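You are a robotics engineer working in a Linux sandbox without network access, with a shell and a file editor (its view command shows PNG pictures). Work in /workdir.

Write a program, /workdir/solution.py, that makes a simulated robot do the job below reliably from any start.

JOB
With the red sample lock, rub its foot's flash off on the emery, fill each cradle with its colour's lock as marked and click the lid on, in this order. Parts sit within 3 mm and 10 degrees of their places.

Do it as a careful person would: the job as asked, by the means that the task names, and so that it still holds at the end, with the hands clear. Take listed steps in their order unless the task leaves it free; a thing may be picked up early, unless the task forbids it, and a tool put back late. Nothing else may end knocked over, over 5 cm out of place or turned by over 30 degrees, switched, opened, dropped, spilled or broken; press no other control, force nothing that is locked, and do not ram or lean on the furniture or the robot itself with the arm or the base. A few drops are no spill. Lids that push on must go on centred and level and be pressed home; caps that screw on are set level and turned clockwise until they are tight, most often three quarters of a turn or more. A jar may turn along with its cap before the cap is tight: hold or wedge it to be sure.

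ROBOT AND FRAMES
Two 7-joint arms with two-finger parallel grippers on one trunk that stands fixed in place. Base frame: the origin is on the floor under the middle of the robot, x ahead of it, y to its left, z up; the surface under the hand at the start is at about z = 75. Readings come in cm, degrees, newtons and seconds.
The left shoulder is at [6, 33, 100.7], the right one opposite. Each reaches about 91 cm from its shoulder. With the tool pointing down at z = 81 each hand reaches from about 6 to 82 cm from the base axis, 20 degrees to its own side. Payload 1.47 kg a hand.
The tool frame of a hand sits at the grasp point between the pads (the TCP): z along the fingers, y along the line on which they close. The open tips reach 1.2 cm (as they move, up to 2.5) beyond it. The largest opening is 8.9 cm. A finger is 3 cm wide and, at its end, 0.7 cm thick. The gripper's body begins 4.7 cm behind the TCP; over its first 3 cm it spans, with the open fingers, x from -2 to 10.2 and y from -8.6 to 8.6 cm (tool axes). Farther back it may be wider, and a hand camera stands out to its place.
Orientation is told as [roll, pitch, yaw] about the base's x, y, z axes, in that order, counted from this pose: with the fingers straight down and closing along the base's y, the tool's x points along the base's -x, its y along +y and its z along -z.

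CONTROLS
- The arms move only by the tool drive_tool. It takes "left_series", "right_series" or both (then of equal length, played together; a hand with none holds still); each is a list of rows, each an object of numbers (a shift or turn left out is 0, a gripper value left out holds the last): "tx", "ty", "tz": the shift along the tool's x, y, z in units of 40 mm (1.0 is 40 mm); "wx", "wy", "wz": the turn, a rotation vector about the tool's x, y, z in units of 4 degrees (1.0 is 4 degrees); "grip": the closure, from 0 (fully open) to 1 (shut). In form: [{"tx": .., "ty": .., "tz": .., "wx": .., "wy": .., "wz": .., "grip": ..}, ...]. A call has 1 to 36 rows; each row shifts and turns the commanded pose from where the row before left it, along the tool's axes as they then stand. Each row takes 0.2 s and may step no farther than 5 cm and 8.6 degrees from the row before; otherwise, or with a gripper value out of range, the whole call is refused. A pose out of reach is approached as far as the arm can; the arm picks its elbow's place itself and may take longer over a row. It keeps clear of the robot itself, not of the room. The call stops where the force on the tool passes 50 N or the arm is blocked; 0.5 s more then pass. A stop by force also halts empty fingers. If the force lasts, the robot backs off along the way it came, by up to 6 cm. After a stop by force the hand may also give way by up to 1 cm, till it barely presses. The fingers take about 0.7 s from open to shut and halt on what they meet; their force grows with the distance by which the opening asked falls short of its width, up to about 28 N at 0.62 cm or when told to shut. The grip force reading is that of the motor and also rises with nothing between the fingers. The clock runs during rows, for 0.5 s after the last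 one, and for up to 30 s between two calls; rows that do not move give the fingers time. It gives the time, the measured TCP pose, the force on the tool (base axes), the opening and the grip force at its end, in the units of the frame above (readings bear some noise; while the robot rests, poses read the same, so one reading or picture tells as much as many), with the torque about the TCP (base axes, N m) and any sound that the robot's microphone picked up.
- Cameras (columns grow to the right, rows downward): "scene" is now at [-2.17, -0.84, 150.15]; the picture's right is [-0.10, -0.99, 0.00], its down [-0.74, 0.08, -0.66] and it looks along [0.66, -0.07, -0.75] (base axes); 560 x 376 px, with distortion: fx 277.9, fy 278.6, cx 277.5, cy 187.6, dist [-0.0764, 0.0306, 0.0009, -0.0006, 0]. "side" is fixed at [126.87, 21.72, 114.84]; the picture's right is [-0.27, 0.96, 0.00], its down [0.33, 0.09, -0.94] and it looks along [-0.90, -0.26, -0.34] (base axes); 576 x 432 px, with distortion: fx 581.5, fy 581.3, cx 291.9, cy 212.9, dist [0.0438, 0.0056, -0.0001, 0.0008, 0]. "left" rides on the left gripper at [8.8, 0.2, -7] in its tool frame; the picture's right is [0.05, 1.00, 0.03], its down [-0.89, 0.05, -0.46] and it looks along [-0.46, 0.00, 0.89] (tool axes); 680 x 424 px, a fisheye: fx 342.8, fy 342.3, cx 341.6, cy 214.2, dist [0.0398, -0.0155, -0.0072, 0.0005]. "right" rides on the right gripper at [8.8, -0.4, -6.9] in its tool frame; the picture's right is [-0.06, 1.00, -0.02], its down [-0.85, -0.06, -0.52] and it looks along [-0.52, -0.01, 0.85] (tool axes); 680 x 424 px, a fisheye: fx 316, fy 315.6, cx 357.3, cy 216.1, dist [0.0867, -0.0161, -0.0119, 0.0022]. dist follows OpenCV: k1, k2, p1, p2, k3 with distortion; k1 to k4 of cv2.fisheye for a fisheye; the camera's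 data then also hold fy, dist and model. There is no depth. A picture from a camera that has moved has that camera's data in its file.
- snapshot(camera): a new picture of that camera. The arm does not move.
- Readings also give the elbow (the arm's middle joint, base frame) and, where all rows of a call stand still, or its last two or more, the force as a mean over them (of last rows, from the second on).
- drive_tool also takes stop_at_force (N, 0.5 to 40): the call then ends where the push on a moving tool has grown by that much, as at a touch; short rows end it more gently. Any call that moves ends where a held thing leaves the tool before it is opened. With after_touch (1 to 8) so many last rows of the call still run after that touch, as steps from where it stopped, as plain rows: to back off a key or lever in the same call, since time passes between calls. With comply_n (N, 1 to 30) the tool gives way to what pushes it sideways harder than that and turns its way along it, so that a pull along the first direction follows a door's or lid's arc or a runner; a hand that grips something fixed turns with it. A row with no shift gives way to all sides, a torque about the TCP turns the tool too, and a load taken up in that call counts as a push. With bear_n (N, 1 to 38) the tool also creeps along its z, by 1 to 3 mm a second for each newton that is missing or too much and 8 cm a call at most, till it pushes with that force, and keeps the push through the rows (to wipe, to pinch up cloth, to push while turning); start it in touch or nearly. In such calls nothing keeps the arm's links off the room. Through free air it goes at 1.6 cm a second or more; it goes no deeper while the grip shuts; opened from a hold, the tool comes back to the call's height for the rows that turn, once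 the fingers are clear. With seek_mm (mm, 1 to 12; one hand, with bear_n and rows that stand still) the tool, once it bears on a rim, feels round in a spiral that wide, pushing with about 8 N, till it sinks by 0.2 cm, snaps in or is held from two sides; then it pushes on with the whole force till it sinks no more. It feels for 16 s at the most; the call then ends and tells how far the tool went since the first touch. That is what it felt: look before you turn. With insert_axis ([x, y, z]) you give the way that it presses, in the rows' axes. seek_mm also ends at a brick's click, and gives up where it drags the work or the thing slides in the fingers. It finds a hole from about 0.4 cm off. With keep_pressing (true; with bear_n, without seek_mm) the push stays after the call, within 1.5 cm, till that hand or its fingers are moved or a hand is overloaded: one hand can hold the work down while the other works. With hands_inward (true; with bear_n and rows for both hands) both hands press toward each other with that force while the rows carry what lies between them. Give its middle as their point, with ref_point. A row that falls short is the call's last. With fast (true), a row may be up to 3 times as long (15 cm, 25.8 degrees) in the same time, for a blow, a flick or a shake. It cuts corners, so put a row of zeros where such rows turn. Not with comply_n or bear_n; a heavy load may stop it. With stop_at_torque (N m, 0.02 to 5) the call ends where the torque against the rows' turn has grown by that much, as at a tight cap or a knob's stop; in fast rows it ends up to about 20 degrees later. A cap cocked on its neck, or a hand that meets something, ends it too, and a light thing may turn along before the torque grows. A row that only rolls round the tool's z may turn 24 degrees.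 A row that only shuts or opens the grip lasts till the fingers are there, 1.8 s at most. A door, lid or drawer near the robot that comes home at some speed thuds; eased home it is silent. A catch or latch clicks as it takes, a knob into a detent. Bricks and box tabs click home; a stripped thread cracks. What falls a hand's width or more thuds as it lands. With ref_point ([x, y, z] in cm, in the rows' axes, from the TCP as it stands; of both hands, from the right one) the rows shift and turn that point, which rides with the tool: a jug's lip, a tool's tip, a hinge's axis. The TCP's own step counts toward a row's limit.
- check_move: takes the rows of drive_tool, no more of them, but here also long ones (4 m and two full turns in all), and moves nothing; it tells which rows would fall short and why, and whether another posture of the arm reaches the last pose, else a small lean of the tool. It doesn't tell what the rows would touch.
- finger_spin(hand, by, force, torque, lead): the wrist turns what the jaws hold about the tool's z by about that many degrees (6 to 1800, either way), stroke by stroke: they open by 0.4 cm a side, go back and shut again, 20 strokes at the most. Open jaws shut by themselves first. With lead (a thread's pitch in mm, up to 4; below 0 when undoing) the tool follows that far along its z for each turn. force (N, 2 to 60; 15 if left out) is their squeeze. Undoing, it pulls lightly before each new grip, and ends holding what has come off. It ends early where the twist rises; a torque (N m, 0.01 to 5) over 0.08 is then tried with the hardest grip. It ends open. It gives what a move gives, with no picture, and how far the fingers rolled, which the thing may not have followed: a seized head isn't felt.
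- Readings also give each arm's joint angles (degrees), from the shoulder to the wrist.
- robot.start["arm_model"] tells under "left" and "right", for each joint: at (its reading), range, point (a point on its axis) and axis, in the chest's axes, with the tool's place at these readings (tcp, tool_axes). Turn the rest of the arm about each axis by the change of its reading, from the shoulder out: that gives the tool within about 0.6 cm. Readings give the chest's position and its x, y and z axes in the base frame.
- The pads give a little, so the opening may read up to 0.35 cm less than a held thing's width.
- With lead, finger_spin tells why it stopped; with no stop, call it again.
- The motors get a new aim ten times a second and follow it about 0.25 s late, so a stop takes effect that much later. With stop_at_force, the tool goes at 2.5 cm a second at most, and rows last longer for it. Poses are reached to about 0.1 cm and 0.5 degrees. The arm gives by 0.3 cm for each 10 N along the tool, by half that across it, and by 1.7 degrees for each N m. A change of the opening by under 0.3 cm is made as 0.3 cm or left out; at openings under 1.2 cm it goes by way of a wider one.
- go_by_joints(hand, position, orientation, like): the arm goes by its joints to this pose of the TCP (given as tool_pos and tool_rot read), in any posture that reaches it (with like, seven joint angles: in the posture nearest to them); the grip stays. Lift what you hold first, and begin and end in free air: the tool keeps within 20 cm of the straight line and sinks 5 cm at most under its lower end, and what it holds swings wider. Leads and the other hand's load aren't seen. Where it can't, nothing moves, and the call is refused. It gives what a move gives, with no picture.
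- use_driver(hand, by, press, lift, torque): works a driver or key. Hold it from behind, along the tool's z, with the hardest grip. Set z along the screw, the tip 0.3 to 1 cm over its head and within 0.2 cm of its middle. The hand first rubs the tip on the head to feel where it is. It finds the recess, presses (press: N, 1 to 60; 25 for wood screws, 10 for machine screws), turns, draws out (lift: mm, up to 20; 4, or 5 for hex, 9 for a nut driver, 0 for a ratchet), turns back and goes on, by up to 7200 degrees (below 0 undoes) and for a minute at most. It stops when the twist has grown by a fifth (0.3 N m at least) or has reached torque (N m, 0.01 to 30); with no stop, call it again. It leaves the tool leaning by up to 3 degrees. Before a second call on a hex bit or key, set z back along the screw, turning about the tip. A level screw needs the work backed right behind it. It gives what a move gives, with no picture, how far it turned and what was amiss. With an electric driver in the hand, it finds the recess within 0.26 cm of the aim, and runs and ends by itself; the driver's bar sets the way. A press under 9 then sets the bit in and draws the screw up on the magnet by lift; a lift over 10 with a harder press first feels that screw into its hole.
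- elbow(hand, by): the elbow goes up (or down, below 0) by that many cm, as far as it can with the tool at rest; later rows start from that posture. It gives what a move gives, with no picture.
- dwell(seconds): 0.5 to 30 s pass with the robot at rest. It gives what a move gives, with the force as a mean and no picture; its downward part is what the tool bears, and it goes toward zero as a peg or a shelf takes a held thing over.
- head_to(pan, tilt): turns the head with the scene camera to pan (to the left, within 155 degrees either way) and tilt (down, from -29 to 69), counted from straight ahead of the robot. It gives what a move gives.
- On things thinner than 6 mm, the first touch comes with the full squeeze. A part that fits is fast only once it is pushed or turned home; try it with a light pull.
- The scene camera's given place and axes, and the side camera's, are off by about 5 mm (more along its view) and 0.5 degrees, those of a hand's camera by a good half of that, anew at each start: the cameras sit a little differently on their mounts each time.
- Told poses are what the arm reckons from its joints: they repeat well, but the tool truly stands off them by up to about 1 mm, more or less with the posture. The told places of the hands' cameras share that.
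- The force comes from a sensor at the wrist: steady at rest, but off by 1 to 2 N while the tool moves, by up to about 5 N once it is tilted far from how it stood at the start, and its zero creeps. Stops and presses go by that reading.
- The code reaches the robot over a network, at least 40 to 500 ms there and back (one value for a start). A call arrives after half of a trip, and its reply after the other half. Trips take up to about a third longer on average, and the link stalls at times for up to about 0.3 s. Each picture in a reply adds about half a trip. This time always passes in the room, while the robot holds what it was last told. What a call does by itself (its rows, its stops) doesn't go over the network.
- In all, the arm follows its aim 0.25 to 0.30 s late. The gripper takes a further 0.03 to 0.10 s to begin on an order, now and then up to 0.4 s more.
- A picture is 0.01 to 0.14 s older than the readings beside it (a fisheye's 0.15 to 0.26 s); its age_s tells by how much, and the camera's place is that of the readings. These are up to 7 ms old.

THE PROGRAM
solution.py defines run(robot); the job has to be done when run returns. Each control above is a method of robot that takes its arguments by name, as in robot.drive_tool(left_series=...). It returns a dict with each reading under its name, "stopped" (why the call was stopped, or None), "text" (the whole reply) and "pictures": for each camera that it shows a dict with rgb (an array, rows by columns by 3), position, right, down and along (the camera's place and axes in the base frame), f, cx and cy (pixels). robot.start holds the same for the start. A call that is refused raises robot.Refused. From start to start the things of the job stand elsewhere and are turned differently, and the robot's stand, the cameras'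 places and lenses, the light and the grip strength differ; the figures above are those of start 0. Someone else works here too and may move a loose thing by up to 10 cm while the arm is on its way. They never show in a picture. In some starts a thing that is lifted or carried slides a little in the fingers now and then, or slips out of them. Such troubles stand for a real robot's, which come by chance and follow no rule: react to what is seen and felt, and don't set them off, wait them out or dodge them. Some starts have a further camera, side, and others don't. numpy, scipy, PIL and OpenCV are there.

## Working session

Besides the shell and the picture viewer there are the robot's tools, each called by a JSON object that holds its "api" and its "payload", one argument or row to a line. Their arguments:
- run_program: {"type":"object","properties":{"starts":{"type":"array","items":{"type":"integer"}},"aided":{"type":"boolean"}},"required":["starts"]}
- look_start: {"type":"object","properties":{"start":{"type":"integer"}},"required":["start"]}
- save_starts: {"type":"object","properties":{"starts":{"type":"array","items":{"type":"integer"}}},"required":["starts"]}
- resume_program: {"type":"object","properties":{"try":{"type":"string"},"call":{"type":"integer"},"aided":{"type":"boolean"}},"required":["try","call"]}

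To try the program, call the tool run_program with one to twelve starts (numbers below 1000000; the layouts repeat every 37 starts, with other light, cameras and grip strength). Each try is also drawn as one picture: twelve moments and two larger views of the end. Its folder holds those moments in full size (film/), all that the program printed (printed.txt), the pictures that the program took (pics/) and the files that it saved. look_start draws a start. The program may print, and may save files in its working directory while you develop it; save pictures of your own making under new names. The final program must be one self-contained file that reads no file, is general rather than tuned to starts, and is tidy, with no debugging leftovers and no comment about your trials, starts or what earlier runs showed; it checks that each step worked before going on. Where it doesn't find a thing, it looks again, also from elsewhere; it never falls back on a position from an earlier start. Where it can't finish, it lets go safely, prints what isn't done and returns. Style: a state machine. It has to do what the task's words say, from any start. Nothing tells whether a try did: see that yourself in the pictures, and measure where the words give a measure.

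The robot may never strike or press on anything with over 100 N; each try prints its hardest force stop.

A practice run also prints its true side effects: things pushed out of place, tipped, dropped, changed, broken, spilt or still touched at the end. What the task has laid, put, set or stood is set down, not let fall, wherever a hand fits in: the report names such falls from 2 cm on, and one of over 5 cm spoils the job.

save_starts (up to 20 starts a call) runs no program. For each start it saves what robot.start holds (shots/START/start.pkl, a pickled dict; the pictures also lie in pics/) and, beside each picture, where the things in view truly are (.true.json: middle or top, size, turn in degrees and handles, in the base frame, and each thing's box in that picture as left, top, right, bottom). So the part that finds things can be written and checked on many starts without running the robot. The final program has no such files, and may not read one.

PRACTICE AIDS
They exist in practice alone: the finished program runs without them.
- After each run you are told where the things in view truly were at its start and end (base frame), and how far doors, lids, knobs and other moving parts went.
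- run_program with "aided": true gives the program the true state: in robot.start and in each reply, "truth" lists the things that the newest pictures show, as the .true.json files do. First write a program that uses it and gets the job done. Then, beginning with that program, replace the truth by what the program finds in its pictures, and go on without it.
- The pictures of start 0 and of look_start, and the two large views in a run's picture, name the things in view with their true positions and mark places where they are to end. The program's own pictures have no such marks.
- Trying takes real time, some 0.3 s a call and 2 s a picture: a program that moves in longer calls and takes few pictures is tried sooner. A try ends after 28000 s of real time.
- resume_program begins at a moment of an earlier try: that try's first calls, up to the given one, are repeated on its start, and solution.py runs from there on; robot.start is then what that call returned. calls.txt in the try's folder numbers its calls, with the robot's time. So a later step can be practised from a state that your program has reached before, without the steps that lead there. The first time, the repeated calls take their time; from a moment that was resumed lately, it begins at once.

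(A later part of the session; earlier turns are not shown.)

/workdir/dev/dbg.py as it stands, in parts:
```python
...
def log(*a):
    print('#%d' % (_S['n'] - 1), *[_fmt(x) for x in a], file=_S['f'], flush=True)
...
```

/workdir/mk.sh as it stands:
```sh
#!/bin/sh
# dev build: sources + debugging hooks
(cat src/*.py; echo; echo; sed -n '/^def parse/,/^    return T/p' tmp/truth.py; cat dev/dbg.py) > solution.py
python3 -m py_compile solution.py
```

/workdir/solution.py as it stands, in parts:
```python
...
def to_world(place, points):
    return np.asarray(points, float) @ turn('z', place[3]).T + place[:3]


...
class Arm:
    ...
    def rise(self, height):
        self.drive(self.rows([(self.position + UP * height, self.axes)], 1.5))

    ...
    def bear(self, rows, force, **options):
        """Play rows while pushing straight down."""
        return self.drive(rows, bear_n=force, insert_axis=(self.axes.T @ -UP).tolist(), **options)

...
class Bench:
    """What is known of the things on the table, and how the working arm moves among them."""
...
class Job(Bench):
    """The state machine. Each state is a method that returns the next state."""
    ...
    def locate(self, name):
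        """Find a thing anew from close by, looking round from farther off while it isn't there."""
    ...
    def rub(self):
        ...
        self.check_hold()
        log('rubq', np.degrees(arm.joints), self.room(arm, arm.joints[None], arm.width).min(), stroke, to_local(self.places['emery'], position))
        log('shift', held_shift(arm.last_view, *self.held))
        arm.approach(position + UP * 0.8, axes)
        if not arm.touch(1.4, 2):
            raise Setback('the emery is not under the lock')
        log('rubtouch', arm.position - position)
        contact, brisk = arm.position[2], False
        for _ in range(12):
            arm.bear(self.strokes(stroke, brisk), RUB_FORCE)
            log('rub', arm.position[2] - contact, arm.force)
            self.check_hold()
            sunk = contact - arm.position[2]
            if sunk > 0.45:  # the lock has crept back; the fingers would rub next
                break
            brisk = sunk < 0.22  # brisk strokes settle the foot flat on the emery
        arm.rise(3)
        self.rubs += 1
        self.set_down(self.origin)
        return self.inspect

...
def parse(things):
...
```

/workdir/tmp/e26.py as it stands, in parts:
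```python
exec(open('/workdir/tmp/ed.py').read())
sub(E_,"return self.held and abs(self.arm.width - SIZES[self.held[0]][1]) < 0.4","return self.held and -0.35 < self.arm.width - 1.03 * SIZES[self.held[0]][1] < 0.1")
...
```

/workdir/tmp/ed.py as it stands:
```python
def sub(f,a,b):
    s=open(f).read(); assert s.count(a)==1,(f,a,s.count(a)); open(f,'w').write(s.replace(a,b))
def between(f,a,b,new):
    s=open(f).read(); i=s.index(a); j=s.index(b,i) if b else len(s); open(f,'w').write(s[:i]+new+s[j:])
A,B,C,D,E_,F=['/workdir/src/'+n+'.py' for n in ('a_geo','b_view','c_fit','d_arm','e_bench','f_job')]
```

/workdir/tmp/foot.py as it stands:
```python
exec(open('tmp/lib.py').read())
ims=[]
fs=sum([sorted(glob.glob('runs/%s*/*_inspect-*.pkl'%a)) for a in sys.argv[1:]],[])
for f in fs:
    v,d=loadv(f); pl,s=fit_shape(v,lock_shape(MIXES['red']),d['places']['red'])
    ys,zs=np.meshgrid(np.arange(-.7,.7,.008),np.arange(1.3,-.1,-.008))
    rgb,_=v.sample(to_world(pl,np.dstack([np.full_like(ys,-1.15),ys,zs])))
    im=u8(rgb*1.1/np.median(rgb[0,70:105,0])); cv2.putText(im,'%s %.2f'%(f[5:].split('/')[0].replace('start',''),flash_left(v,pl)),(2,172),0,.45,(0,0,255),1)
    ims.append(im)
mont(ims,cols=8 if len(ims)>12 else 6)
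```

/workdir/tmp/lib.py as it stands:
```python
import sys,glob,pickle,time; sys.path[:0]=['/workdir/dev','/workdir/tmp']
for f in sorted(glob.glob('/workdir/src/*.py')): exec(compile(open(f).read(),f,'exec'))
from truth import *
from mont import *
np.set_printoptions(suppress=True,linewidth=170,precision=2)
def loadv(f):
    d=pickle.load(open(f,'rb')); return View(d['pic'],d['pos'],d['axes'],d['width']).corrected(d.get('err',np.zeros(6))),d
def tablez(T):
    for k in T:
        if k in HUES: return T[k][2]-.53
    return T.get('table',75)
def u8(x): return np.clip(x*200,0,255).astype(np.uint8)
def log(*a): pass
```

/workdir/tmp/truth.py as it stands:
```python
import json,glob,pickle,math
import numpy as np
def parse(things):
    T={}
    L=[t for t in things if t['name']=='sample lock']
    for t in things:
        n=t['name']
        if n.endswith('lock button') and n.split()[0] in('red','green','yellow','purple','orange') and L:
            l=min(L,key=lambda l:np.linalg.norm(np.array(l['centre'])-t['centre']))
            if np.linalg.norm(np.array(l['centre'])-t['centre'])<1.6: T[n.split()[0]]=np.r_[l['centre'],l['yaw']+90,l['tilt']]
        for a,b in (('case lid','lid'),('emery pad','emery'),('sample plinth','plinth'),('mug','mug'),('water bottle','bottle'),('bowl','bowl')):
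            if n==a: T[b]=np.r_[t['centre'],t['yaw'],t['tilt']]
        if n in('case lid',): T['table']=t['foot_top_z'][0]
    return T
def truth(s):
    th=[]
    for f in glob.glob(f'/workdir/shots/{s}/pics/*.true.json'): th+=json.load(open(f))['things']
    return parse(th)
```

{"api": "run_program", "payload": {
  "starts": [37,38,39,40,41,42,43,44,45,46,47,15],
  "aided": true
}}

```text
start 37: the program ran to its end; ended at 961 s after 535 calls; force stops 0; side effects: none; picture: runs/030_start37/film.png
truly, at the start (base frame, cm): sample lock middle [72.7, 15.4, 75.5], turned -62.0 degrees; sample lock middle [63.9, -7.4, 75.5], turned -120.0 degrees; sample lock middle [67.3, 3.6, 75.5], turned -180.0 degrees; sample lock middle [70.9, 7.5, 75.5], turned -125.0 degrees; sample lock middle [61.3, 1.8, 75.5], turned -38.0 degrees; case lid middle [53.4, -16.0, 76.3], turned -88.0 degrees; green lock button middle [64.9, -8.0, 75.5], slid to -0.0 (shut 0.0, open 0.4); mug middle [55.4, -37.9, 79.7], turned -157.0 degrees; orange lock button middle [62.0, 2.7, 75.5], slid to -0.0 (shut 0.0, open 0.4); yellow lock button middle [67.3, 2.4, 75.5], slid to -0.0 (shut 0.0, open 0.4); lid middle [64.7, -48.6, 96.0], turned 83.0 degrees; sample plinth middle [75.9, -2.7, 75.9], turned -125.0 degrees; red lock button middle [73.7, 15.9, 75.5], slid to -0.0 (shut 0.0, open 0.4); water bottle middle [64.7, -48.6, 85.6], turned 83.0 degrees; purple lock button middle [71.8, 6.9, 75.5], slid to -0.0 (shut 0.0, open 0.4); bowl middle [71.8, -38.8, 77.1], turned 60.0 degrees
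truly, at the end (base frame, cm): sample lock middle [76.6, -2.9, 76.9], turned 56.0 degrees; sample lock middle [79.8, 1.7, 76.9], turned 56.0 degrees; sample lock middle [78.2, -0.6, 76.9], turned 56.0 degrees; sample lock middle [75.0, -5.3, 76.9], turned 56.0 degrees; sample lock middle [73.5, -7.6, 76.9], turned 56.0 degrees; case lid middle [75.8, -2.5, 76.6], turned 56.0 degrees; lid middle [64.7, -48.6, 96.0], turned 83.0 degrees; mug middle [55.4, -37.9, 79.7], turned -157.0 degrees; water bottle middle [64.7, -48.6, 85.6], turned 83.0 degrees
truly, parts that move: green lock button slides from 0 (shut) to 4 (open) mm: -0 at the start, -0 to -0 on the way, -0 at the end; orange lock button slides from 0 (shut) to 4 (open) mm: -0 at the start, -0 to -0 on the way, -0 at the end; yellow lock button slides from 0 (shut) to 4 (open) mm: -0 at the start, -0 to -0 on the way, -0 at the end; red lock button slides from 0 (shut) to 4 (open) mm: -0 at the start, -0 to -0 on the way, -0 at the end; purple lock button slides from 0 (shut) to 4 (open) mm: -0 at the start, -0 to -0 on the way, -0 at the end; cord lock button slides from 0 (shut) to 4 (open) mm: -0 at the start, -0 to -0 on the way, -0 at the end

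start 38: the program ran to its end; ended at 860 s after 403 calls; force stops 0; side effects: none; picture: runs/030_start38/film.png
truly, at the start (base frame, cm): sample lock middle [42.9, 54.8, 74.8], turned -38.0 degrees; sample lock middle [41.3, 43.3, 74.8], turned -103.0 degrees; sample lock middle [38.6, 25.3, 74.8], turned -125.0 degrees; sample lock middle [42.9, 38.2, 74.8], turned -123.0 degrees; sample lock middle [43.0, 28.0, 74.8], turned -26.0 degrees; case lid middle [38.3, 14.0, 75.6], turned -57.0 degrees; lid middle [73.3, -3.1, 95.2], turned 103.0 degrees; red lock button middle [43.6, 55.7, 74.8], slid to -0.0 (shut 0.0, open 0.4); green lock button middle [42.4, 43.1, 74.8], slid to -0.0 (shut 0.0, open 0.4); mug middle [61.7, 0.7, 79.1], turned -171.0 degrees; emery pad middle [52.0, 57.2, 74.9], turned -92.0 degrees; purple lock button middle [43.9, 37.6, 74.8], slid to -0.0 (shut 0.0, open 0.4); sample plinth middle [49.9, 39.5, 75.2], turned -81.0 degrees; water bottle middle [73.3, -3.1, 84.9], turned 103.0 degrees; orange lock button middle [43.5, 29.0, 74.8], slid to -0.0 (shut 0.0, open 0.4); springless cord lock middle [61.2, 46.3, 74.8], turned 64.0 degrees
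truly, at the end (base frame, cm): sample lock middle [50.9, 39.6, 76.2], turned 99.0 degrees; sample lock middle [50.0, 45.3, 76.2], turned 99.0 degrees; sample lock middle [50.5, 42.3, 76.2], turned 99.0 degrees; sample lock middle [51.4, 36.9, 76.2], turned 100.0 degrees; sample lock middle [51.9, 34.2, 76.2], turned 99.0 degrees; case lid middle [50.0, 39.5, 75.9], turned 99.0 degrees; green lock button middle [48.9, 45.1, 76.2], slid to -0.0 (shut 0.0, open 0.4); yellow lock button middle [49.4, 42.1, 76.2], slid to -0.0 (shut 0.0, open 0.4); red lock button middle [49.8, 39.4, 76.2], slid to -0.0 (shut 0.0, open 0.4); purple lock button middle [50.3, 36.7, 76.2], slid to -0.0 (shut 0.0, open 0.4); sample plinth middle [50.0, 39.5, 75.2], turned -81.0 degrees; orange lock button middle [50.8, 34.0, 76.2], slid to -0.0 (shut 0.0, open 0.4); emery pad middle [52.0, 57.2, 74.9], turned -92.0 degrees; springless cord lock middle [61.2, 46.3, 74.8], turned 64.0 degrees
truly, parts that move: red lock button slides from 0 (shut) to 4 (open) mm: -0 at the start, -0 to -0 on the way, -0 at the end; green lock button slides from 0 (shut) to 4 (open) mm: -0 at the start, -0 to -0 on the way, -0 at the end; purple lock button slides from 0 (shut) to 4 (open) mm: -0 at the start, -0 to -0 on the way, -0 at the end; orange lock button slides from 0 (shut) to 4 (open) mm: -0 at the start, -0 to -0 on the way, -0 at the end; yellow lock button slides from 0 (shut) to 4 (open) mm: -0 at the start, -0 to -0 on the way, -0 at the end; cord lock button slides from 0 (shut) to 4 (open) mm: -0 at the start, -0 to -0 on the way, -0 at the end

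start 39: the program ran to its end; ended at 805 s after 429 calls; force stops 0; side effects: none; picture: runs/030_start39/film.png
truly, at the start (base frame, cm): sample lock middle [67.7, 13.3, 76.4], turned -82.0 degrees; sample lock middle [65.3, 1.2, 76.4], turned -104.0 degrees; sample lock middle [55.1, -4.9, 76.4], turned 147.0 degrees; sample lock middle [73.7, 9.4, 76.4], turned -127.0 degrees; sample lock middle [69.1, 8.6, 76.4], turned -53.0 degrees; case lid middle [59.0, -22.1, 77.2], turned 104.0 degrees; yellow lock button middle [54.5, -5.9, 76.4], slid to -0.0 (shut 0.0, open 0.4); mug middle [48.5, -40.0, 80.6], turned 175.0 degrees; green lock button middle [66.4, 0.9, 76.4], slid to -0.0 (shut 0.0, open 0.4); lid middle [58.9, -50.8, 96.9], turned 50.0 degrees; sample plinth middle [73.5, -3.5, 76.8], turned -162.0 degrees; red lock button middle [68.8, 13.5, 76.4], slid to -0.0 (shut 0.0, open 0.4); bowl middle [68.1, -38.0, 78.1], turned 46.0 degrees; water bottle middle [58.9, -50.8, 86.5], turned 50.0 degrees; cord lock button middle [77.9, -18.0, 76.4], slid to -0.0 (shut 0.0, open 0.4); orange lock button middle [70.0, 9.3, 76.4], slid to -0.0 (shut 0.0, open 0.4)
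truly, at the end (base frame, cm): sample lock middle [74.0, -4.9, 77.8], turned 19.0 degrees; sample lock middle [79.2, -3.3, 77.8], turned 19.0 degrees; sample lock middle [76.7, -4.0, 77.8], turned 19.0 degrees; sample lock middle [71.4, -5.8, 77.8], turned 19.0 degrees; sample lock middle [68.8, -6.7, 77.8], turned 19.0 degrees; case lid middle [73.7, -4.0, 77.5], turned -161.0 degrees; lid middle [58.9, -50.8, 96.9], turned 50.0 degrees; mug middle [48.5, -40.0, 80.6], turned 175.0 degrees; water bottle middle [58.9, -50.8, 86.5], turned 50.0 degrees
truly, parts that move: yellow lock button slides from 0 (shut) to 4 (open) mm: -0 at the start, -0 to -0 on the way, -0 at the end; green lock button slides from 0 (shut) to 4 (open) mm: -0 at the start, -0 to -0 on the way, -0 at the end; red lock button slides from 0 (shut) to 4 (open) mm: -0 at the start, -0 to -0 on the way, -0 at the end; cord lock button slides from 0 (shut) to 4 (open) mm: -0 at the start, -0 to -0 on the way, -0 at the end; orange lock button slides from 0 (shut) to 4 (open) mm: -0 at the start, -0 to -0 on the way, -0 at the end; purple lock button slides from 0 (shut) to 4 (open) mm: -0 at the start, -0 to -0 on the way, -0 at the end

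start 40: the program ran to its end; ended at 854 s after 455 calls; force stops 0; side effects: none; picture: runs/030_start40/film.png
truly, at the start (base frame, cm): sample lock middle [68.2, 13.1, 75.4], turned -61.0 degrees; sample lock middle [58.0, -1.5, 75.4], turned -149.0 degrees; sample lock middle [50.9, 2.6, 75.4], turned -178.0 degrees; sample lock middle [52.8, 5.6, 75.4], turned 177.0 degrees; sample lock middle [56.2, 9.3, 75.4], turned -50.0 degrees; case lid middle [44.1, -15.0, 76.2], turned -16.0 degrees; orange lock button middle [57.1, 10.0, 75.4], slid to -0.0 (shut 0.0, open 0.4); purple lock button middle [52.8, 4.5, 75.4], slid to -0.0 (shut 0.0, open 0.4); mug middle [49.2, -39.2, 79.5], turned 152.0 degrees; yellow lock button middle [50.9, 1.5, 75.4], slid to -0.0 (shut 0.0, open 0.4); green lock button middle [58.6, -2.5, 75.4], slid to -0.0 (shut 0.0, open 0.4); lid middle [59.5, -48.4, 95.9], turned 70.0 degrees; red lock button middle [69.2, 13.7, 75.4], slid to -0.0 (shut 0.0, open 0.4); sample plinth middle [65.9, -1.4, 75.8], turned -110.0 degrees; bowl middle [64.8, -37.0, 77.0], turned 21.0 degrees; water bottle middle [59.5, -48.4, 85.5], turned 70.0 degrees
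truly, at the end (base frame, cm): sample lock middle [67.1, -1.7, 76.9], turned 70.0 degrees; sample lock middle [69.0, 3.5, 76.9], turned 69.0 degrees; sample lock middle [68.0, 0.9, 76.9], turned 70.0 degrees; sample lock middle [66.1, -4.4, 76.9], turned 69.0 degrees; sample lock middle [65.2, -7.1, 76.9], turned 69.0 degrees; case lid middle [66.2, -1.5, 76.6], turned -110.0 degrees; lid middle [59.5, -48.4, 95.9], turned 70.0 degrees; mug middle [49.2, -39.2, 79.5], turned 152.0 degrees; water bottle middle [59.5, -48.4, 85.5], turned 70.0 degrees
truly, parts that move: orange lock button slides from 0 (shut) to 4 (open) mm: -0 at the start, -0 to -0 on the way, -0 at the end; purple lock button slides from 0 (shut) to 4 (open) mm: -0 at the start, -0 to -0 on the way, -0 at the end; yellow lock button slides from 0 (shut) to 4 (open) mm: -0 at the start, -0 to -0 on the way, -0 at the end; green lock button slides from 0 (shut) to 4 (open) mm: -0 at the start, -0 to -0 on the way, -0 at the end; red lock button slides from 0 (shut) to 4 (open) mm: -0 at the start, -0 to -0 on the way, -0 at the end; cord lock button slides from 0 (shut) to 4 (open) mm: -0 at the start, -0 to -0 on the way, -0 at the end

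start 41: the program ran to its end; ended at 811 s after 438 calls; force stops 0; side effects: none; picture: runs/030_start41/film.png
truly, at the start (base frame, cm): sample lock middle [54.3, 45.6, 76.4], turned -55.0 degrees; sample lock middle [43.7, 29.5, 76.4], turned -79.0 degrees; sample lock middle [46.1, 18.5, 76.4], turned -160.0 degrees; sample lock middle [48.8, 47.2, 76.4], turned -139.0 degrees; sample lock middle [44.3, 36.6, 76.4], turned -24.0 degrees; case lid middle [52.7, 9.4, 77.2], turned 102.0 degrees; purple lock button middle [49.5, 46.4, 76.4], slid to -0.0 (shut 0.0, open 0.4); orange lock button middle [44.7, 37.7, 76.4], slid to -0.0 (shut 0.0, open 0.4); emery pad middle [50.7, 55.6, 76.5], turned -127.0 degrees; red lock button middle [55.2, 46.2, 76.4], slid to -0.0 (shut 0.0, open 0.4); green lock button middle [44.8, 29.7, 76.4], slid to -0.0 (shut 0.0, open 0.4); sample plinth middle [55.5, 34.3, 76.8], turned -42.0 degrees; yellow lock button middle [46.4, 17.4, 76.4], slid to -0.0 (shut 0.0, open 0.4); springless cord lock middle [68.6, 40.8, 76.4], turned 63.0 degrees; blocked cord lock middle [71.1, 36.3, 76.4], turned -139.0 degrees; half-headed cord lock middle [75.2, 43.0, 76.4], turned 68.0 degrees
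truly, at the end (base frame, cm): sample lock middle [56.7, 35.3, 77.8], turned 137.0 degrees; sample lock middle [52.7, 39.0, 77.8], turned 137.0 degrees; sample lock middle [54.8, 37.0, 77.8], turned 137.0 degrees; sample lock middle [58.9, 33.2, 77.8], turned 137.0 degrees; sample lock middle [61.0, 31.3, 77.8], turned 137.0 degrees; case lid middle [56.2, 34.6, 77.5], turned -43.0 degrees; green lock button middle [51.9, 38.2, 77.8], slid to -0.0 (shut 0.0, open 0.4); emery pad middle [50.7, 55.6, 76.5], turned -127.0 degrees; yellow lock button middle [54.1, 36.2, 77.8], slid to -0.0 (shut 0.0, open 0.4); red lock button middle [55.9, 34.4, 77.8], slid to -0.0 (shut 0.0, open 0.4); sample plinth middle [56.2, 34.6, 76.8], turned -43.0 degrees; purple lock button middle [58.2, 32.4, 77.8], slid to -0.0 (shut 0.0, open 0.4); orange lock button middle [60.2, 30.5, 77.8], slid to -0.0 (shut 0.0, open 0.4)
truly, parts that move: purple lock button slides from 0 (shut) to 4 (open) mm: -0 at the start, -0 to -0 on the way, -0 at the end; orange lock button slides from 0 (shut) to 4 (open) mm: -0 at the start, -0 to -0 on the way, -0 at the end; red lock button slides from 0 (shut) to 4 (open) mm: -0 at the start, -0 to -0 on the way, -0 at the end; green lock button slides from 0 (shut) to 4 (open) mm: -0 at the start, -0 to -0 on the way, -0 at the end; yellow lock button slides from 0 (shut) to 4 (open) mm: -0 at the start, -0 to -0 on the way, -0 at the end; cord lock button slides from 0 (shut) to 4 (open) mm: -0 at the start, -0 to -0 on the way, -0 at the end

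start 42: the program ran to its end; ended at 748 s after 350 calls; force stops 0; side effects: none; picture: runs/030_start42/film.png
truly, at the start (base frame, cm): sample lock middle [34.5, 53.5, 75.3], turned -42.0 degrees; sample lock middle [34.5, 38.2, 75.3], turned -73.0 degrees; sample lock middle [42.6, 25.3, 75.3], turned -154.0 degrees; sample lock middle [40.0, 47.0, 75.3], turned -122.0 degrees; sample lock middle [36.6, 48.1, 75.3], turned -26.0 degrees; case lid middle [46.6, 14.9, 76.1], turned -56.0 degrees; lid middle [69.6, -2.2, 95.7], turned 97.0 degrees; purple lock button middle [40.9, 46.4, 75.3], slid to -0.0 (shut 0.0, open 0.4); orange lock button middle [37.1, 49.1, 75.3], slid to -0.0 (shut 0.0, open 0.4); red lock button middle [35.3, 54.4, 75.3], slid to -0.0 (shut 0.0, open 0.4); emery pad middle [46.3, 54.7, 75.4], turned -97.0 degrees; mug middle [58.3, 1.1, 79.2], turned -89.0 degrees; sample plinth middle [46.9, 40.1, 75.7], turned -94.0 degrees; green lock button middle [35.6, 38.5, 75.3], slid to -0.0 (shut 0.0, open 0.4); water bottle middle [69.6, -2.2, 85.4], turned 97.0 degrees; springless cord lock middle [59.8, 47.0, 75.3], turned 64.0 degrees
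truly, at the end (base frame, cm): sample lock middle [48.3, 39.8, 76.7], turned 86.0 degrees; sample lock middle [48.6, 45.4, 76.7], turned 86.0 degrees; sample lock middle [48.5, 42.8, 76.7], turned 86.0 degrees; sample lock middle [48.1, 37.2, 76.7], turned 86.0 degrees; sample lock middle [47.9, 34.4, 76.7], turned 87.0 degrees; case lid middle [47.4, 40.0, 76.4], turned 86.0 degrees; yellow lock button middle [47.3, 42.9, 76.7], slid to -0.0 (shut 0.0, open 0.4); green lock button middle [47.5, 45.5, 76.7], slid to -0.0 (shut 0.0, open 0.4); red lock button middle [47.2, 39.9, 76.7], slid to -0.0 (shut 0.0, open 0.4); purple lock button middle [47.0, 37.3, 76.7], slid to -0.0 (shut 0.0, open 0.4); orange lock button middle [46.8, 34.5, 76.7], slid to -0.0 (shut 0.0, open 0.4); sample plinth middle [47.4, 40.0, 75.7], turned -94.0 degrees; emery pad middle [46.3, 54.7, 75.4], turned -97.0 degrees; springless cord lock middle [59.8, 47.0, 75.3], turned 64.0 degrees; cord lock button middle [60.3, 48.1, 75.3], slid to -0.0 (shut 0.0, open 0.4); cord lock button middle [61.6, 43.5, 75.3], slid to -0.0 (shut 0.0, open 0.4)
truly, parts that move: purple lock button slides from 0 (shut) to 4 (open) mm: -0 at the start, -0 to -0 on the way, -0 at the end; orange lock button slides from 0 (shut) to 4 (open) mm: -0 at the start, -0 to -0 on the way, -0 at the end; red lock button slides from 0 (shut) to 4 (open) mm: -0 at the start, -0 to -0 on the way, -0 at the end; green lock button slides from 0 (shut) to 4 (open) mm: -0 at the start, -0 to -0 on the way, -0 at the end; yellow lock button slides from 0 (shut) to 4 (open) mm: -0 at the start, -0 to -0 on the way, -0 at the end; cord lock button slides from 0 (shut) to 4 (open) mm: -0 at the start, -0 to -0 on the way, -0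 at the end

start 43: the program ran to its end; ended at 719 s after 362 calls; force stops 0; side effects: none; picture: runs/030_start43/film.png
truly, at the start (base frame, cm): sample lock middle [38.0, 37.8, 74.9], turned -43.0 degrees; sample lock middle [43.6, 24.7, 74.9], turned -56.0 degrees; sample lock middle [35.6, 18.7, 74.9], turned -161.0 degrees; sample lock middle [38.5, 30.3, 74.9], turned -121.0 degrees; sample lock middle [54.9, 18.0, 74.9], turned 39.0 degrees; case lid middle [52.6, 5.6, 75.7], turned 49.0 degrees; mug middle [59.7, -12.3, 79.3], turned -130.0 degrees; yellow lock button middle [36.0, 17.6, 74.9], slid to -0.0 (shut 0.0, open 0.4); orange lock button middle [54.1, 18.9, 74.9], slid to -0.0 (shut 0.0, open 0.4); lid middle [73.3, -11.9, 95.4], turned 104.0 degrees; green lock button middle [44.6, 25.3, 74.9], slid to -0.0 (shut 0.0, open 0.4); red lock button middle [38.8, 38.6, 74.9], slid to -0.0 (shut 0.0, open 0.4); bowl middle [70.7, 2.4, 76.8], turned 56.0 degrees; water bottle middle [73.3, -11.9, 85.0], turned 104.0 degrees; purple lock button middle [39.5, 29.7, 74.9], slid to -0.0 (shut 0.0, open 0.4); emery pad middle [54.3, 51.9, 75.1], turned -102.0 degrees
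truly, at the end (base frame, cm): sample lock middle [54.5, 31.6, 76.3], turned 110.0 degrees; sample lock middle [52.7, 36.7, 76.4], turned 109.0 degrees; sample lock middle [53.6, 34.0, 76.4], turned 111.0 degrees; sample lock middle [55.6, 28.9, 76.4], turned 110.0 degrees; sample lock middle [56.5, 26.4, 76.3], turned 110.0 degrees; case lid middle [53.7, 31.2, 76.1], turned -70.0 degrees; green lock button middle [51.6, 36.3, 76.4], slid to -0.0 (shut 0.0, open 0.4); yellow lock button middle [52.6, 33.6, 76.4], slid to -0.0 (shut 0.0, open 0.4); emery pad middle [54.3, 51.9, 75.1], turned -102.0 degrees; red lock button middle [53.5, 31.2, 76.3], slid to -0.0 (shut 0.0, open 0.4); sample plinth middle [53.7, 31.2, 75.3], turned -70.0 degrees; purple lock button middle [54.5, 28.5, 76.4], slid to -0.0 (shut 0.0, open 0.4); orange lock button middle [55.4, 26.0, 76.3], slid to -0.0 (shut 0.0, open 0.4)
truly, parts that move: yellow lock button slides from 0 (shut) to 4 (open) mm: -0 at the start, -0 to -0 on the way, -0 at the end; orange lock button slides from 0 (shut) to 4 (open) mm: -0 at the start, -0 to -0 on the way, -0 at the end; green lock button slides from 0 (shut) to 4 (open) mm: -0 at the start, -0 to -0 on the way, -0 at the end; red lock button slides from 0 (shut) to 4 (open) mm: -0 at the start, -0 to -0 on the way, -0 at the end; purple lock button slides from 0 (shut) to 4 (open) mm: -0 at the start, -0 to -0 on the way, -0 at the end; cord lock button slides from 0 (shut) to 4 (open) mm: -0 at the start, -0 to -0 on the way, -0 at the end

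start 44: the program ran to its end; ended at 916 s after 400 calls; force stops 0; side effects: none; picture: runs/030_start44/film.png
truly, at the start (base frame, cm): sample lock middle [41.1, 55.3, 76.0], turned -2.0 degrees; sample lock middle [41.6, 29.7, 76.0], turned -57.0 degrees; sample lock middle [49.3, 25.0, 76.0], turned -155.0 degrees; sample lock middle [40.1, 50.9, 76.0], turned -117.0 degrees; sample lock middle [36.2, 33.7, 76.0], turned -14.0 degrees; case lid middle [44.4, 10.8, 76.8], turned -63.0 degrees; lid middle [77.0, -4.4, 96.4], turned 126.0 degrees; mug middle [63.5, -0.8, 79.9], turned -72.0 degrees; purple lock button middle [41.1, 50.4, 76.0], slid to -0.0 (shut 0.0, open 0.4); red lock button middle [41.2, 56.4, 76.0], slid to -0.0 (shut 0.0, open 0.4); emery pad middle [51.3, 55.8, 76.1], turned -133.0 degrees; orange lock button middle [36.5, 34.8, 76.0], slid to -0.0 (shut 0.0, open 0.4); sample plinth middle [49.2, 38.4, 76.4], turned -134.0 degrees; water bottle middle [77.0, -4.4, 86.1], turned 126.0 degrees; green lock button middle [42.5, 30.4, 76.0], slid to -0.0 (shut 0.0, open 0.4); yellow lock button middle [49.8, 24.0, 76.0], slid to -0.0 (shut 0.0, open 0.4)
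truly, at the end (base frame, cm): sample lock middle [50.0, 37.8, 77.4], turned 47.0 degrees; sample lock middle [53.9, 41.8, 77.4], turned 46.0 degrees; sample lock middle [52.0, 39.9, 77.4], turned 46.0 degrees; sample lock middle [48.1, 35.9, 77.4], turned 46.0 degrees; sample lock middle [46.2, 33.8, 77.4], turned 46.0 degrees; case lid middle [49.3, 38.5, 77.1], turned 47.0 degrees; orange lock button middle [45.3, 34.6, 77.4], slid to -0.0 (shut 0.0, open 0.4); purple lock button middle [47.3, 36.7, 77.4], slid to -0.0 (shut 0.0, open 0.4); red lock button middle [49.2, 38.6, 77.4], slid to -0.0 (shut 0.0, open 0.4); yellow lock button middle [51.2, 40.6, 77.4], slid to -0.0 (shut 0.0, open 0.4); sample plinth middle [49.3, 38.5, 76.4], turned -133.0 degrees; green lock button middle [53.1, 42.6, 77.4], slid to -0.0 (shut 0.0, open 0.4); emery pad middle [51.3, 55.8, 76.1], turned -133.0 degrees; springless cord lock middle [62.2, 45.5, 76.0], turned 66.0 degrees
truly, parts that move: purple lock button slides from 0 (shut) to 4 (open) mm: -0 at the start, -0 to -0 on the way, -0 at the end; red lock button slides from 0 (shut) to 4 (open) mm: -0 at the start, -0 to -0 on the way, -0 at the end; orange lock button slides from 0 (shut) to 4 (open) mm: -0 at the start, -0 to -0 on the way, -0 at the end; green lock button slides from 0 (shut) to 4 (open) mm: -0 at the start, -0 to -0 on the way, -0 at the end; yellow lock button slides from 0 (shut) to 4 (open) mm: -0 at the start, -0 to -0 on the way, -0 at the end; cord lock button slides from 0 (shut) to 4 (open) mm: -0 at the start, -0 to -0 on the way, -0 at the end

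start 45: the program ran to its end; ended at 1148 s after 571 calls; force stops 0; side effects: none; picture: runs/030_start45/film.png
truly, at the start (base frame, cm): sample lock middle [69.8, 6.6, 76.5], turned -78.0 degrees; sample lock middle [67.5, -8.4, 76.5], turned -118.0 degrees; sample lock middle [57.8, -7.9, 76.5], turned 142.0 degrees; sample lock middle [73.4, 4.4, 76.5], turned -169.0 degrees; sample lock middle [67.3, 1.7, 76.5], turned -40.0 degrees; case lid middle [51.5, -20.3, 77.3], turned 152.0 degrees; yellow lock button middle [57.1, -8.8, 76.5], slid to -0.0 (shut 0.0, open 0.4); mug middle [53.0, -47.2, 81.1], turned -162.0 degrees; green lock button middle [68.5, -8.9, 76.5], slid to -0.0 (shut 0.0, open 0.4); sample plinth middle [74.2, -11.8, 76.9], turned -115.0 degrees; orange lock button middle [68.0, 2.6, 76.5], slid to -0.0 (shut 0.0, open 0.4); lid middle [58.9, -58.8, 97.0], turned 74.0 degrees
truly, at the end (base frame, cm): sample lock middle [75.1, -12.1, 78.0], turned 66.0 degrees; sample lock middle [77.4, -7.0, 78.0], turned 65.0 degrees; sample lock middle [76.4, -9.5, 78.0], turned 66.0 degrees; sample lock middle [74.0, -14.7, 78.0], turned 65.0 degrees; sample lock middle [72.9, -17.2, 78.0], turned 65.0 degrees; case lid middle [74.4, -11.6, 77.7], turned -114.0 degrees; lid middle [58.9, -58.8, 97.0], turned 74.0 degrees; mug middle [53.0, -47.2, 81.1], turned -162.0 degrees; water bottle middle [58.9, -58.8, 86.6], turned 74.0 degrees
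truly, parts that move: yellow lock button slides from 0 (shut) to 4 (open) mm: -0 at the start, -0 to -0 on the way, -0 at the end; green lock button slides from 0 (shut) to 4 (open) mm: -0 at the start, -0 to -0 on the way, -0 at the end; orange lock button slides from 0 (shut) to 4 (open) mm: -0 at the start, -0 to -0 on the way, -0 at the end; red lock button slides from 0 (shut) to 4 (open) mm: -0 at the start, -0 to -0 on the way, -0 at the end; purple lock button slides from 0 (shut) to 4 (open) mm: -0 at the start, -0 to -0 on the way, -0 at the end; cord lock button slides from 0 (shut) to 4 (open) mm: -0 at the start, -0 to -0 on the way, -0 at the end

start 46: the program ran to its end; ended at 715 s after 368 calls; force stops 0; side effects: none; picture: runs/030_start46/film.png
truly, at the start (base frame, cm): sample lock middle [57.2, 46.5, 76.3], turned -70.0 degrees; sample lock middle [51.0, 26.1, 76.3], turned -53.0 degrees; sample lock middle [47.6, 32.0, 76.3], turned -162.0 degrees; sample lock middle [62.0, 46.4, 76.3], turned -95.0 degrees; sample lock middle [49.8, 40.2, 76.3], turned -29.0 degrees; case lid middle [43.9, 13.0, 77.1], turned -133.0 degrees; orange lock button middle [50.3, 41.2, 76.3], slid to -0.0 (shut 0.0, open 0.4); emery pad middle [55.1, 55.5, 76.5], turned -66.0 degrees; red lock button middle [58.2, 46.9, 76.3], slid to -0.0 (shut 0.0, open 0.4); yellow lock button middle [48.0, 30.9, 76.3], slid to -0.0 (shut 0.0, open 0.4); purple lock button middle [63.1, 46.3, 76.3], slid to -0.0 (shut 0.0, open 0.4); sample plinth middle [57.6, 34.6, 76.7], turned -83.0 degrees; green lock button middle [51.9, 26.8, 76.3], slid to -0.0 (shut 0.0, open 0.4); mug middle [61.9, -9.2, 80.2], turned 176.0 degrees; lid middle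 [75.9, -8.7, 96.8], turned 80.0 degrees
truly, at the end (base frame, cm): sample lock middle [58.7, 34.7, 77.8], turned 96.0 degrees; sample lock middle [58.1, 40.4, 77.8], turned 97.0 degrees; sample lock middle [58.2, 37.5, 77.8], turned 97.0 degrees; sample lock middle [59.0, 31.8, 77.8], turned 97.0 degrees; sample lock middle [59.3, 29.2, 77.8], turned 97.0 degrees; case lid middle [57.7, 34.6, 77.5], turned 97.0 degrees; green lock button middle [56.9, 40.3, 77.8], slid to -0.0 (shut 0.0, open 0.4); yellow lock button middle [57.1, 37.3, 77.8], slid to -0.0 (shut 0.0, open 0.4); emery pad middle [55.1, 55.6, 76.5], turned -66.0 degrees; red lock button middle [57.5, 34.6, 77.8], slid to -0.0 (shut 0.0, open 0.4); purple lock button middle [57.9, 31.7, 77.8], slid to -0.0 (shut 0.0, open 0.4); sample plinth middle [57.7, 34.6, 76.7], turned -83.0 degrees; orange lock button middle [58.2, 29.1, 77.8], slid to -0.0 (shut 0.0, open 0.4)
truly, parts that move: orange lock button slides from 0 (shut) to 4 (open) mm: -0 at the start, -0 to -0 on the way, -0 at the end; red lock button slides from 0 (shut) to 4 (open) mm: -0 at the start, -0 to -0 on the way, -0 at the end; yellow lock button slides from 0 (shut) to 4 (open) mm: -0 at the start, -0 to -0 on the way, -0 at the end; purple lock button slides from 0 (shut) to 4 (open) mm: -0 at the start, -0 to -0 on the way, -0 at the end; green lock button slides from 0 (shut) to 4 (open) mm: -0 at the start, -0 to -0 on the way, -0 at the end; cord lock button slides from 0 (shut) to 4 (open) mm: -0 at the start, -0 to -0 on the way, -0 at the end

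start 47: the program ran to its end; ended at 694 s after 376 calls; force stops 0; side effects: none; picture: runs/030_start47/film.png
truly, at the start (base frame, cm): sample lock middle [66.2, 16.9, 75.6], turned -43.0 degrees; sample lock middle [62.6, -9.5, 75.6], turned -130.0 degrees; sample lock middle [51.9, -3.5, 75.6], turned 153.0 degrees; sample lock middle [75.9, 11.4, 75.6], turned -153.0 degrees; sample lock middle [59.3, 7.7, 75.6], turned -24.0 degrees; case lid middle [53.2, -14.4, 76.4], turned 109.0 degrees; yellow lock button middle [51.4, -4.5, 75.6], slid to -0.0 (shut 0.0, open 0.4); mug middle [49.5, -34.2, 79.5], turned -171.0 degrees; green lock button middle [63.5, -10.2, 75.6], slid to -0.0 (shut 0.0, open 0.4); lid middle [57.4, -47.6, 96.0], turned 63.0 degrees; sample plinth middle [68.5, -0.7, 76.0], turned -89.0 degrees; orange lock button middle [59.8, 8.8, 75.6], slid to -0.0 (shut 0.0, open 0.4); water bottle middle [57.4, -47.6, 85.7], turned 63.0 degrees; bowl middle [65.4, -37.4, 77.3], turned 96.0 degrees; red lock button middle [67.0, 17.7, 75.6], slid to -0.0 (shut 0.0, open 0.4)
truly, at the end (base frame, cm): sample lock middle [69.8, -0.9, 77.0], turned 90.0 degrees; sample lock middle [69.5, 4.9, 77.0], turned 91.0 degrees; sample lock middle [69.6, 2.0, 77.0], turned 91.0 degrees; sample lock middle [69.7, -3.6, 77.0], turned 91.0 degrees; sample lock middle [69.7, -6.3, 77.0], turned 91.0 degrees; case lid middle [68.8, -0.8, 76.7], turned 91.0 degrees; lid middle [57.4, -47.6, 96.0], turned 63.0 degrees; water bottle middle [57.4, -47.6, 85.7], turned 63.0 degrees; mug middle [49.5, -34.2, 79.5], turned -171.0 degrees
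truly, parts that move: yellow lock button slides from 0 (shut) to 4 (open) mm: -0 at the start, -0 to -0 on the way, -0 at the end; green lock button slides from 0 (shut) to 4 (open) mm: -0 at the start, -0 to -0 on the way, -0 at the end; orange lock button slides from 0 (shut) to 4 (open) mm: -0 at the start, -0 to -0 on the way, -0 at the end; red lock button slides from 0 (shut) to 4 (open) mm: -0 at the start, -0 to -0 on the way, -0 at the end; purple lock button slides from 0 (shut) to 4 (open) mm: -0 at the start, -0 to -0 on the way, -0 at the end; cord lock button slides from 0 (shut) to 4 (open) mm: -0 at the start, -0 to -0 on the way, -0 at the end

start 15: the program ran to its end; ended at 843 s after 375 calls; force stops 0; side effects: none; picture: runs/030_start15/film.png
truly, at the start (base frame, cm): sample lock middle [33.7, 51.7, 75.4], turned -60.0 degrees; sample lock middle [35.0, 33.8, 75.4], turned -74.0 degrees; sample lock middle [39.6, 24.8, 75.4], turned 165.0 degrees; sample lock middle [41.5, 47.8, 75.4], turned -85.0 degrees; sample lock middle [39.0, 51.5, 75.4], turned -21.0 degrees; case lid middle [43.8, 13.0, 76.2], turned -109.0 degrees; mug middle [60.5, 1.5, 79.7], turned -86.0 degrees; red lock button middle [34.6, 52.2, 75.4], slid to -0.0 (shut 0.0, open 0.4); orange lock button middle [39.4, 52.6, 75.4], slid to -0.0 (shut 0.0, open 0.4); lid middle [74.9, 1.8, 95.9], turned 124.0 degrees; purple lock button middle [42.7, 47.9, 75.4], slid to -0.0 (shut 0.0, open 0.4); yellow lock button middle [39.3, 23.7, 75.4], slid to -0.0 (shut 0.0, open 0.4); emery pad middle [48.4, 57.5, 75.6], turned -94.0 degrees; green lock button middle [36.1, 34.1, 75.4], slid to -0.0 (shut 0.0, open 0.4); water bottle middle [74.9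, 1.8, 85.5], turned 124.0 degrees; sample plinth middle [49.7, 38.9, 75.8], turned -97.0 degrees
truly, at the end (base frame, cm): sample lock middle [51.0, 38.9, 76.8], turned 82.0 degrees; sample lock middle [51.7, 44.5, 76.8], turned 81.0 degrees; sample lock middle [51.4, 41.7, 76.8], turned 81.0 degrees; sample lock middle [50.5, 36.1, 76.8], turned 82.0 degrees; sample lock middle [50.1, 33.3, 76.8], turned 82.0 degrees; case lid middle [50.0, 39.1, 76.5], turned 82.0 degrees; yellow lock button middle [50.2, 41.8, 76.8], slid to -0.0 (shut 0.0, open 0.4); green lock button middle [50.6, 44.7, 76.8], slid to -0.0 (shut 0.0, open 0.4); red lock button middle [49.8, 39.1, 76.8], slid to -0.0 (shut 0.0, open 0.4); purple lock button middle [49.4, 36.3, 76.8], slid to -0.0 (shut 0.0, open 0.4); orange lock button middle [48.9, 33.5, 76.8], slid to -0.0 (shut 0.0, open 0.4); sample plinth middle [50.0, 39.1, 75.8], turned -98.0 degrees; emery pad middle [48.4, 57.5, 75.6], turned -94.0 degrees; springless cord lock middle [60.5, 47.7, 75.4], turned 69.0 degrees; cord lock button middle [60.9, 48.8, 75.4], slid to -0.0 (shut 0.0, open 0.4)
truly, parts that move: red lock button slides from 0 (shut) to 4 (open) mm: -0 at the start, -0 to -0 on the way, -0 at the end; orange lock button slides from 0 (shut) to 4 (open) mm: -0 at the start, -0 to -0 on the way, -0 at the end; purple lock button slides from 0 (shut) to 4 (open) mm: -0 at the start, -0 to -0 on the way, -0 at the end; yellow lock button slides from 0 (shut) to 4 (open) mm: -0 at the start, -0 to -0 on the way, -0 at the end; green lock button slides from 0 (shut) to 4 (open) mm: -0 at the start, -0 to -0 on the way, -0 at the end; cord lock button slides from 0 (shut) to 4 (open) mm: -0 at the start, -0 to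 -0 on the way, -0 at the end
```

```bash
cd /workdir && cat > tmp/sum2.py <<'E'
import sys,glob
for r in sum([sorted(glob.glob('/workdir/runs/%s*'%a),key=lambda r:int(r.split('start')[1])) for a in sys.argv[1:]],[]):
    out=[];n=0;last=''
    for l in open(r+'/log.txt'):
        w=l.split()
        if w[1]=='rub': n+=1; last=w[2]
        elif w[1]=='flash': out.append('%dx%s f%s'%(n,last,w[2])); n=0
        elif w[1] in('SETBACK','lid','lidtop','seated2') or w[1:3]==['MOVED','lid']: out.append(' '.join(w[1:])[:90].replace('.00',''))
        elif w[1]=='shift1' and abs(float(w[2]))>.12: out.append('s'+w[2])
        elif w[1]=='press' and 'snap' in l: out.append('p'+w[2])
        elif w[1]=='calib' and float(w[-1])<.6: out.append('calib'+w[-1])
    print(r.split('start')[-1],'; '.join(out)[:600])
E
python3 tmp/sum2.py 030; python3 tmp/foot.py 030
```

```text
15 12x-0.27 f0.05; 12x-0.24 f0.03; lid 0.47; lidtop 0.09; p24
37 5x-0.46 f0.28; 5x-0.48 f0.05; 3x-0.47 f0.04; lid 0.44; lidtop 0.13; p16
38 calib0.44; 12x-0.39 f0.02; 12x-0.42 f0.02; seated2 green 0.74 0.05; seated2 orange 0.54 0.05; seated2 orange 0.56 0; seated2 green 0.80 0.05; seated2 orange 0.59 0.05; lid 0.50; lidtop 0.11; p24
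39 8x-0.59 f0.03; 12x-0.36 f0.04; lid 0.48; lidtop 0.06; p24
40 calib0.38; 2x-0.54 f0.56; 3x-0.46 f0.31; 2x-0.47 f0.02; 2x-0.58 f0.03; lid 0.16; lidtop 0.09; p24
41 2x-0.55 f0.43; 2x-0.55 f0.33; 2x-0.54 f0.03; 2x-0.50 f0.04; lid 0.49; lidtop 0.13; p24
42 6x-0.54 f0.04; 2x-0.45 f0.04; s0.22; lid 0.51; lidtop 0.04; p16
43 MOVED lid [52.60 5.60 75.70 49 0] [60.60 6.30 75.70 51 0]; 12x-0.38 f0.03; 5x-0.46 f0.03; lid 0.12; lidtop 0.12; p24
44 2x-0.48 f0.46; 12x-0.42 f0.01; 5x-0.46 f0.01; lid 0.11; lidtop 0.06; p16
45 calib0.44; 2x-0.47 f0.24; 2x-0.60 f0.16; 2x-0.56 f0.13; 2x-0.56 f0.02; 4x-0.47 f0.02; lid 0.30; lidtop 0.06; p24
46 12x-0.31 f0.07; 12x-0.34 f0.05; lid 0.11; lidtop 0.11; p16
47 8x-0.46 f0.03; 12x-0.42 f0.03; lid 0.30; lidtop 0.09; p24
```

View /workdir/tmp/m.png

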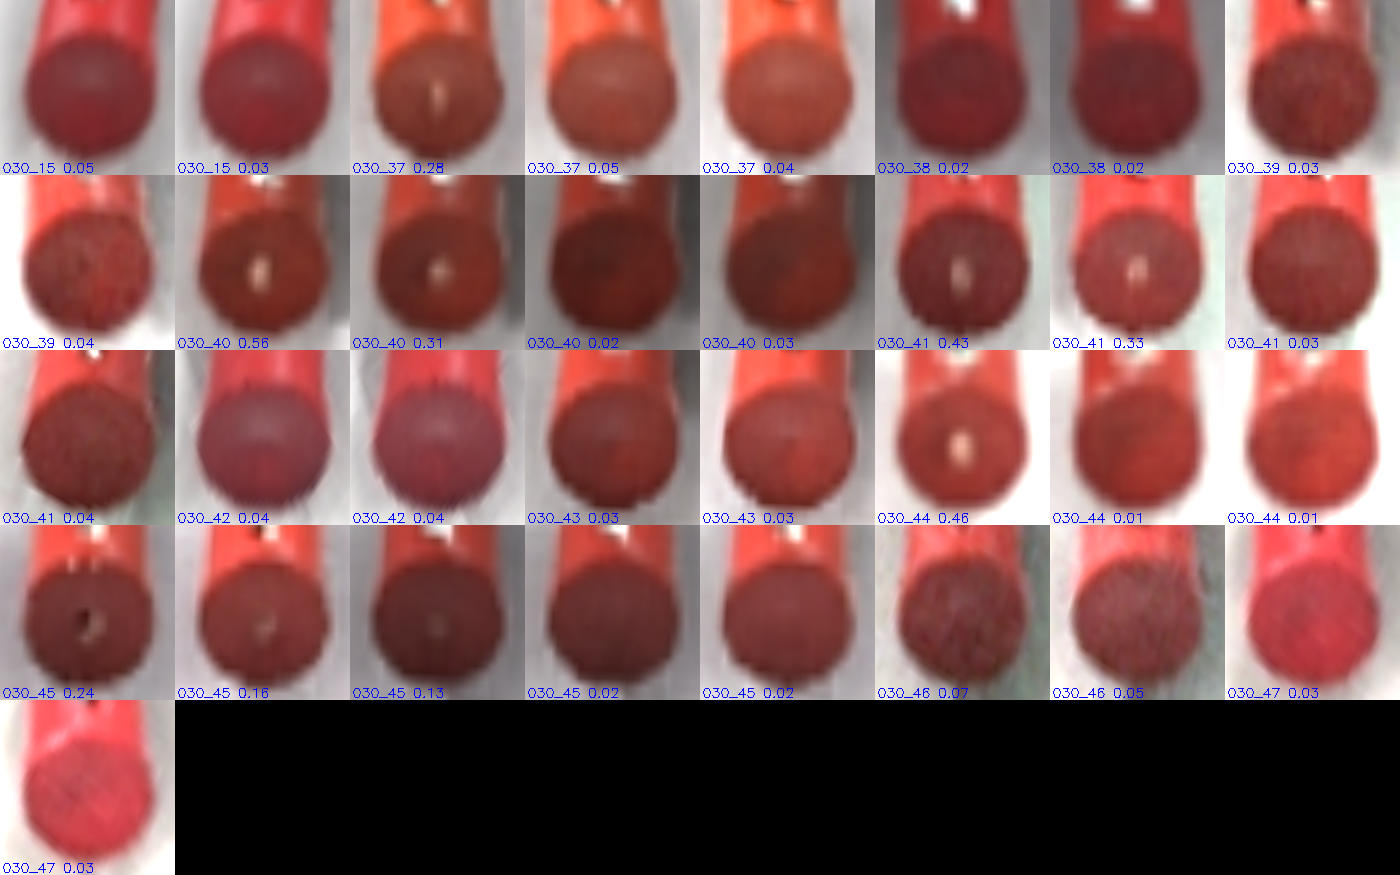

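```bash
cd /workdir && python3 - <<'E'
exec(open('tmp/ed.py').read())
sub(F,"        for _ in range(12):\n            arm.bear(","        for batch in range(12):\n            arm.bear(")
sub(F,"brisk = sunk < 0.22  # brisk strokes settle the foot flat on the emery","brisk = batch >= 2 and sunk < 0.22  # brisk strokes settle a foot that doesn't lie flat yet")
E
cat > dev/exp_lid.py <<'E'

Job.rub = lambda self: self.review
def _review(self):
    self.locate('plinth'); return self.cover
Job.review = _review
_lower0 = Bench.lower
def _lower(self, place, gap):
    h = _lower0(self, place, gap)
    if self.held[0] != 'lid': return h
    log('first', h, self.arm.side, self.held[2][2])
    for dy in (0, .08, .16, .24, -.08, -.16, -.24):
        row = []
        for dx in (-.24, -.12, 0, .12, .24):
            self.arm.rise(0.75 - h)
            h = _lower0(self, np.r_[to_world(place, [dx, dy, 0]), place[3]], 0.75); row.append(h)
        log('grid', dy, row)
    T = parse(self.robot.snapshot(camera=self.arm.side)['truth']); log('truth', T.get('plinth'), T.get('lid'), place)
    raise SystemError
Bench.lower = _lower
_run0 = run
def run(robot):
    try: _run0(robot)
    except SystemError: pass
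E
./mk.sh; cat dev/exp_lid.py >> solution.py
```

```text
(no output)
```

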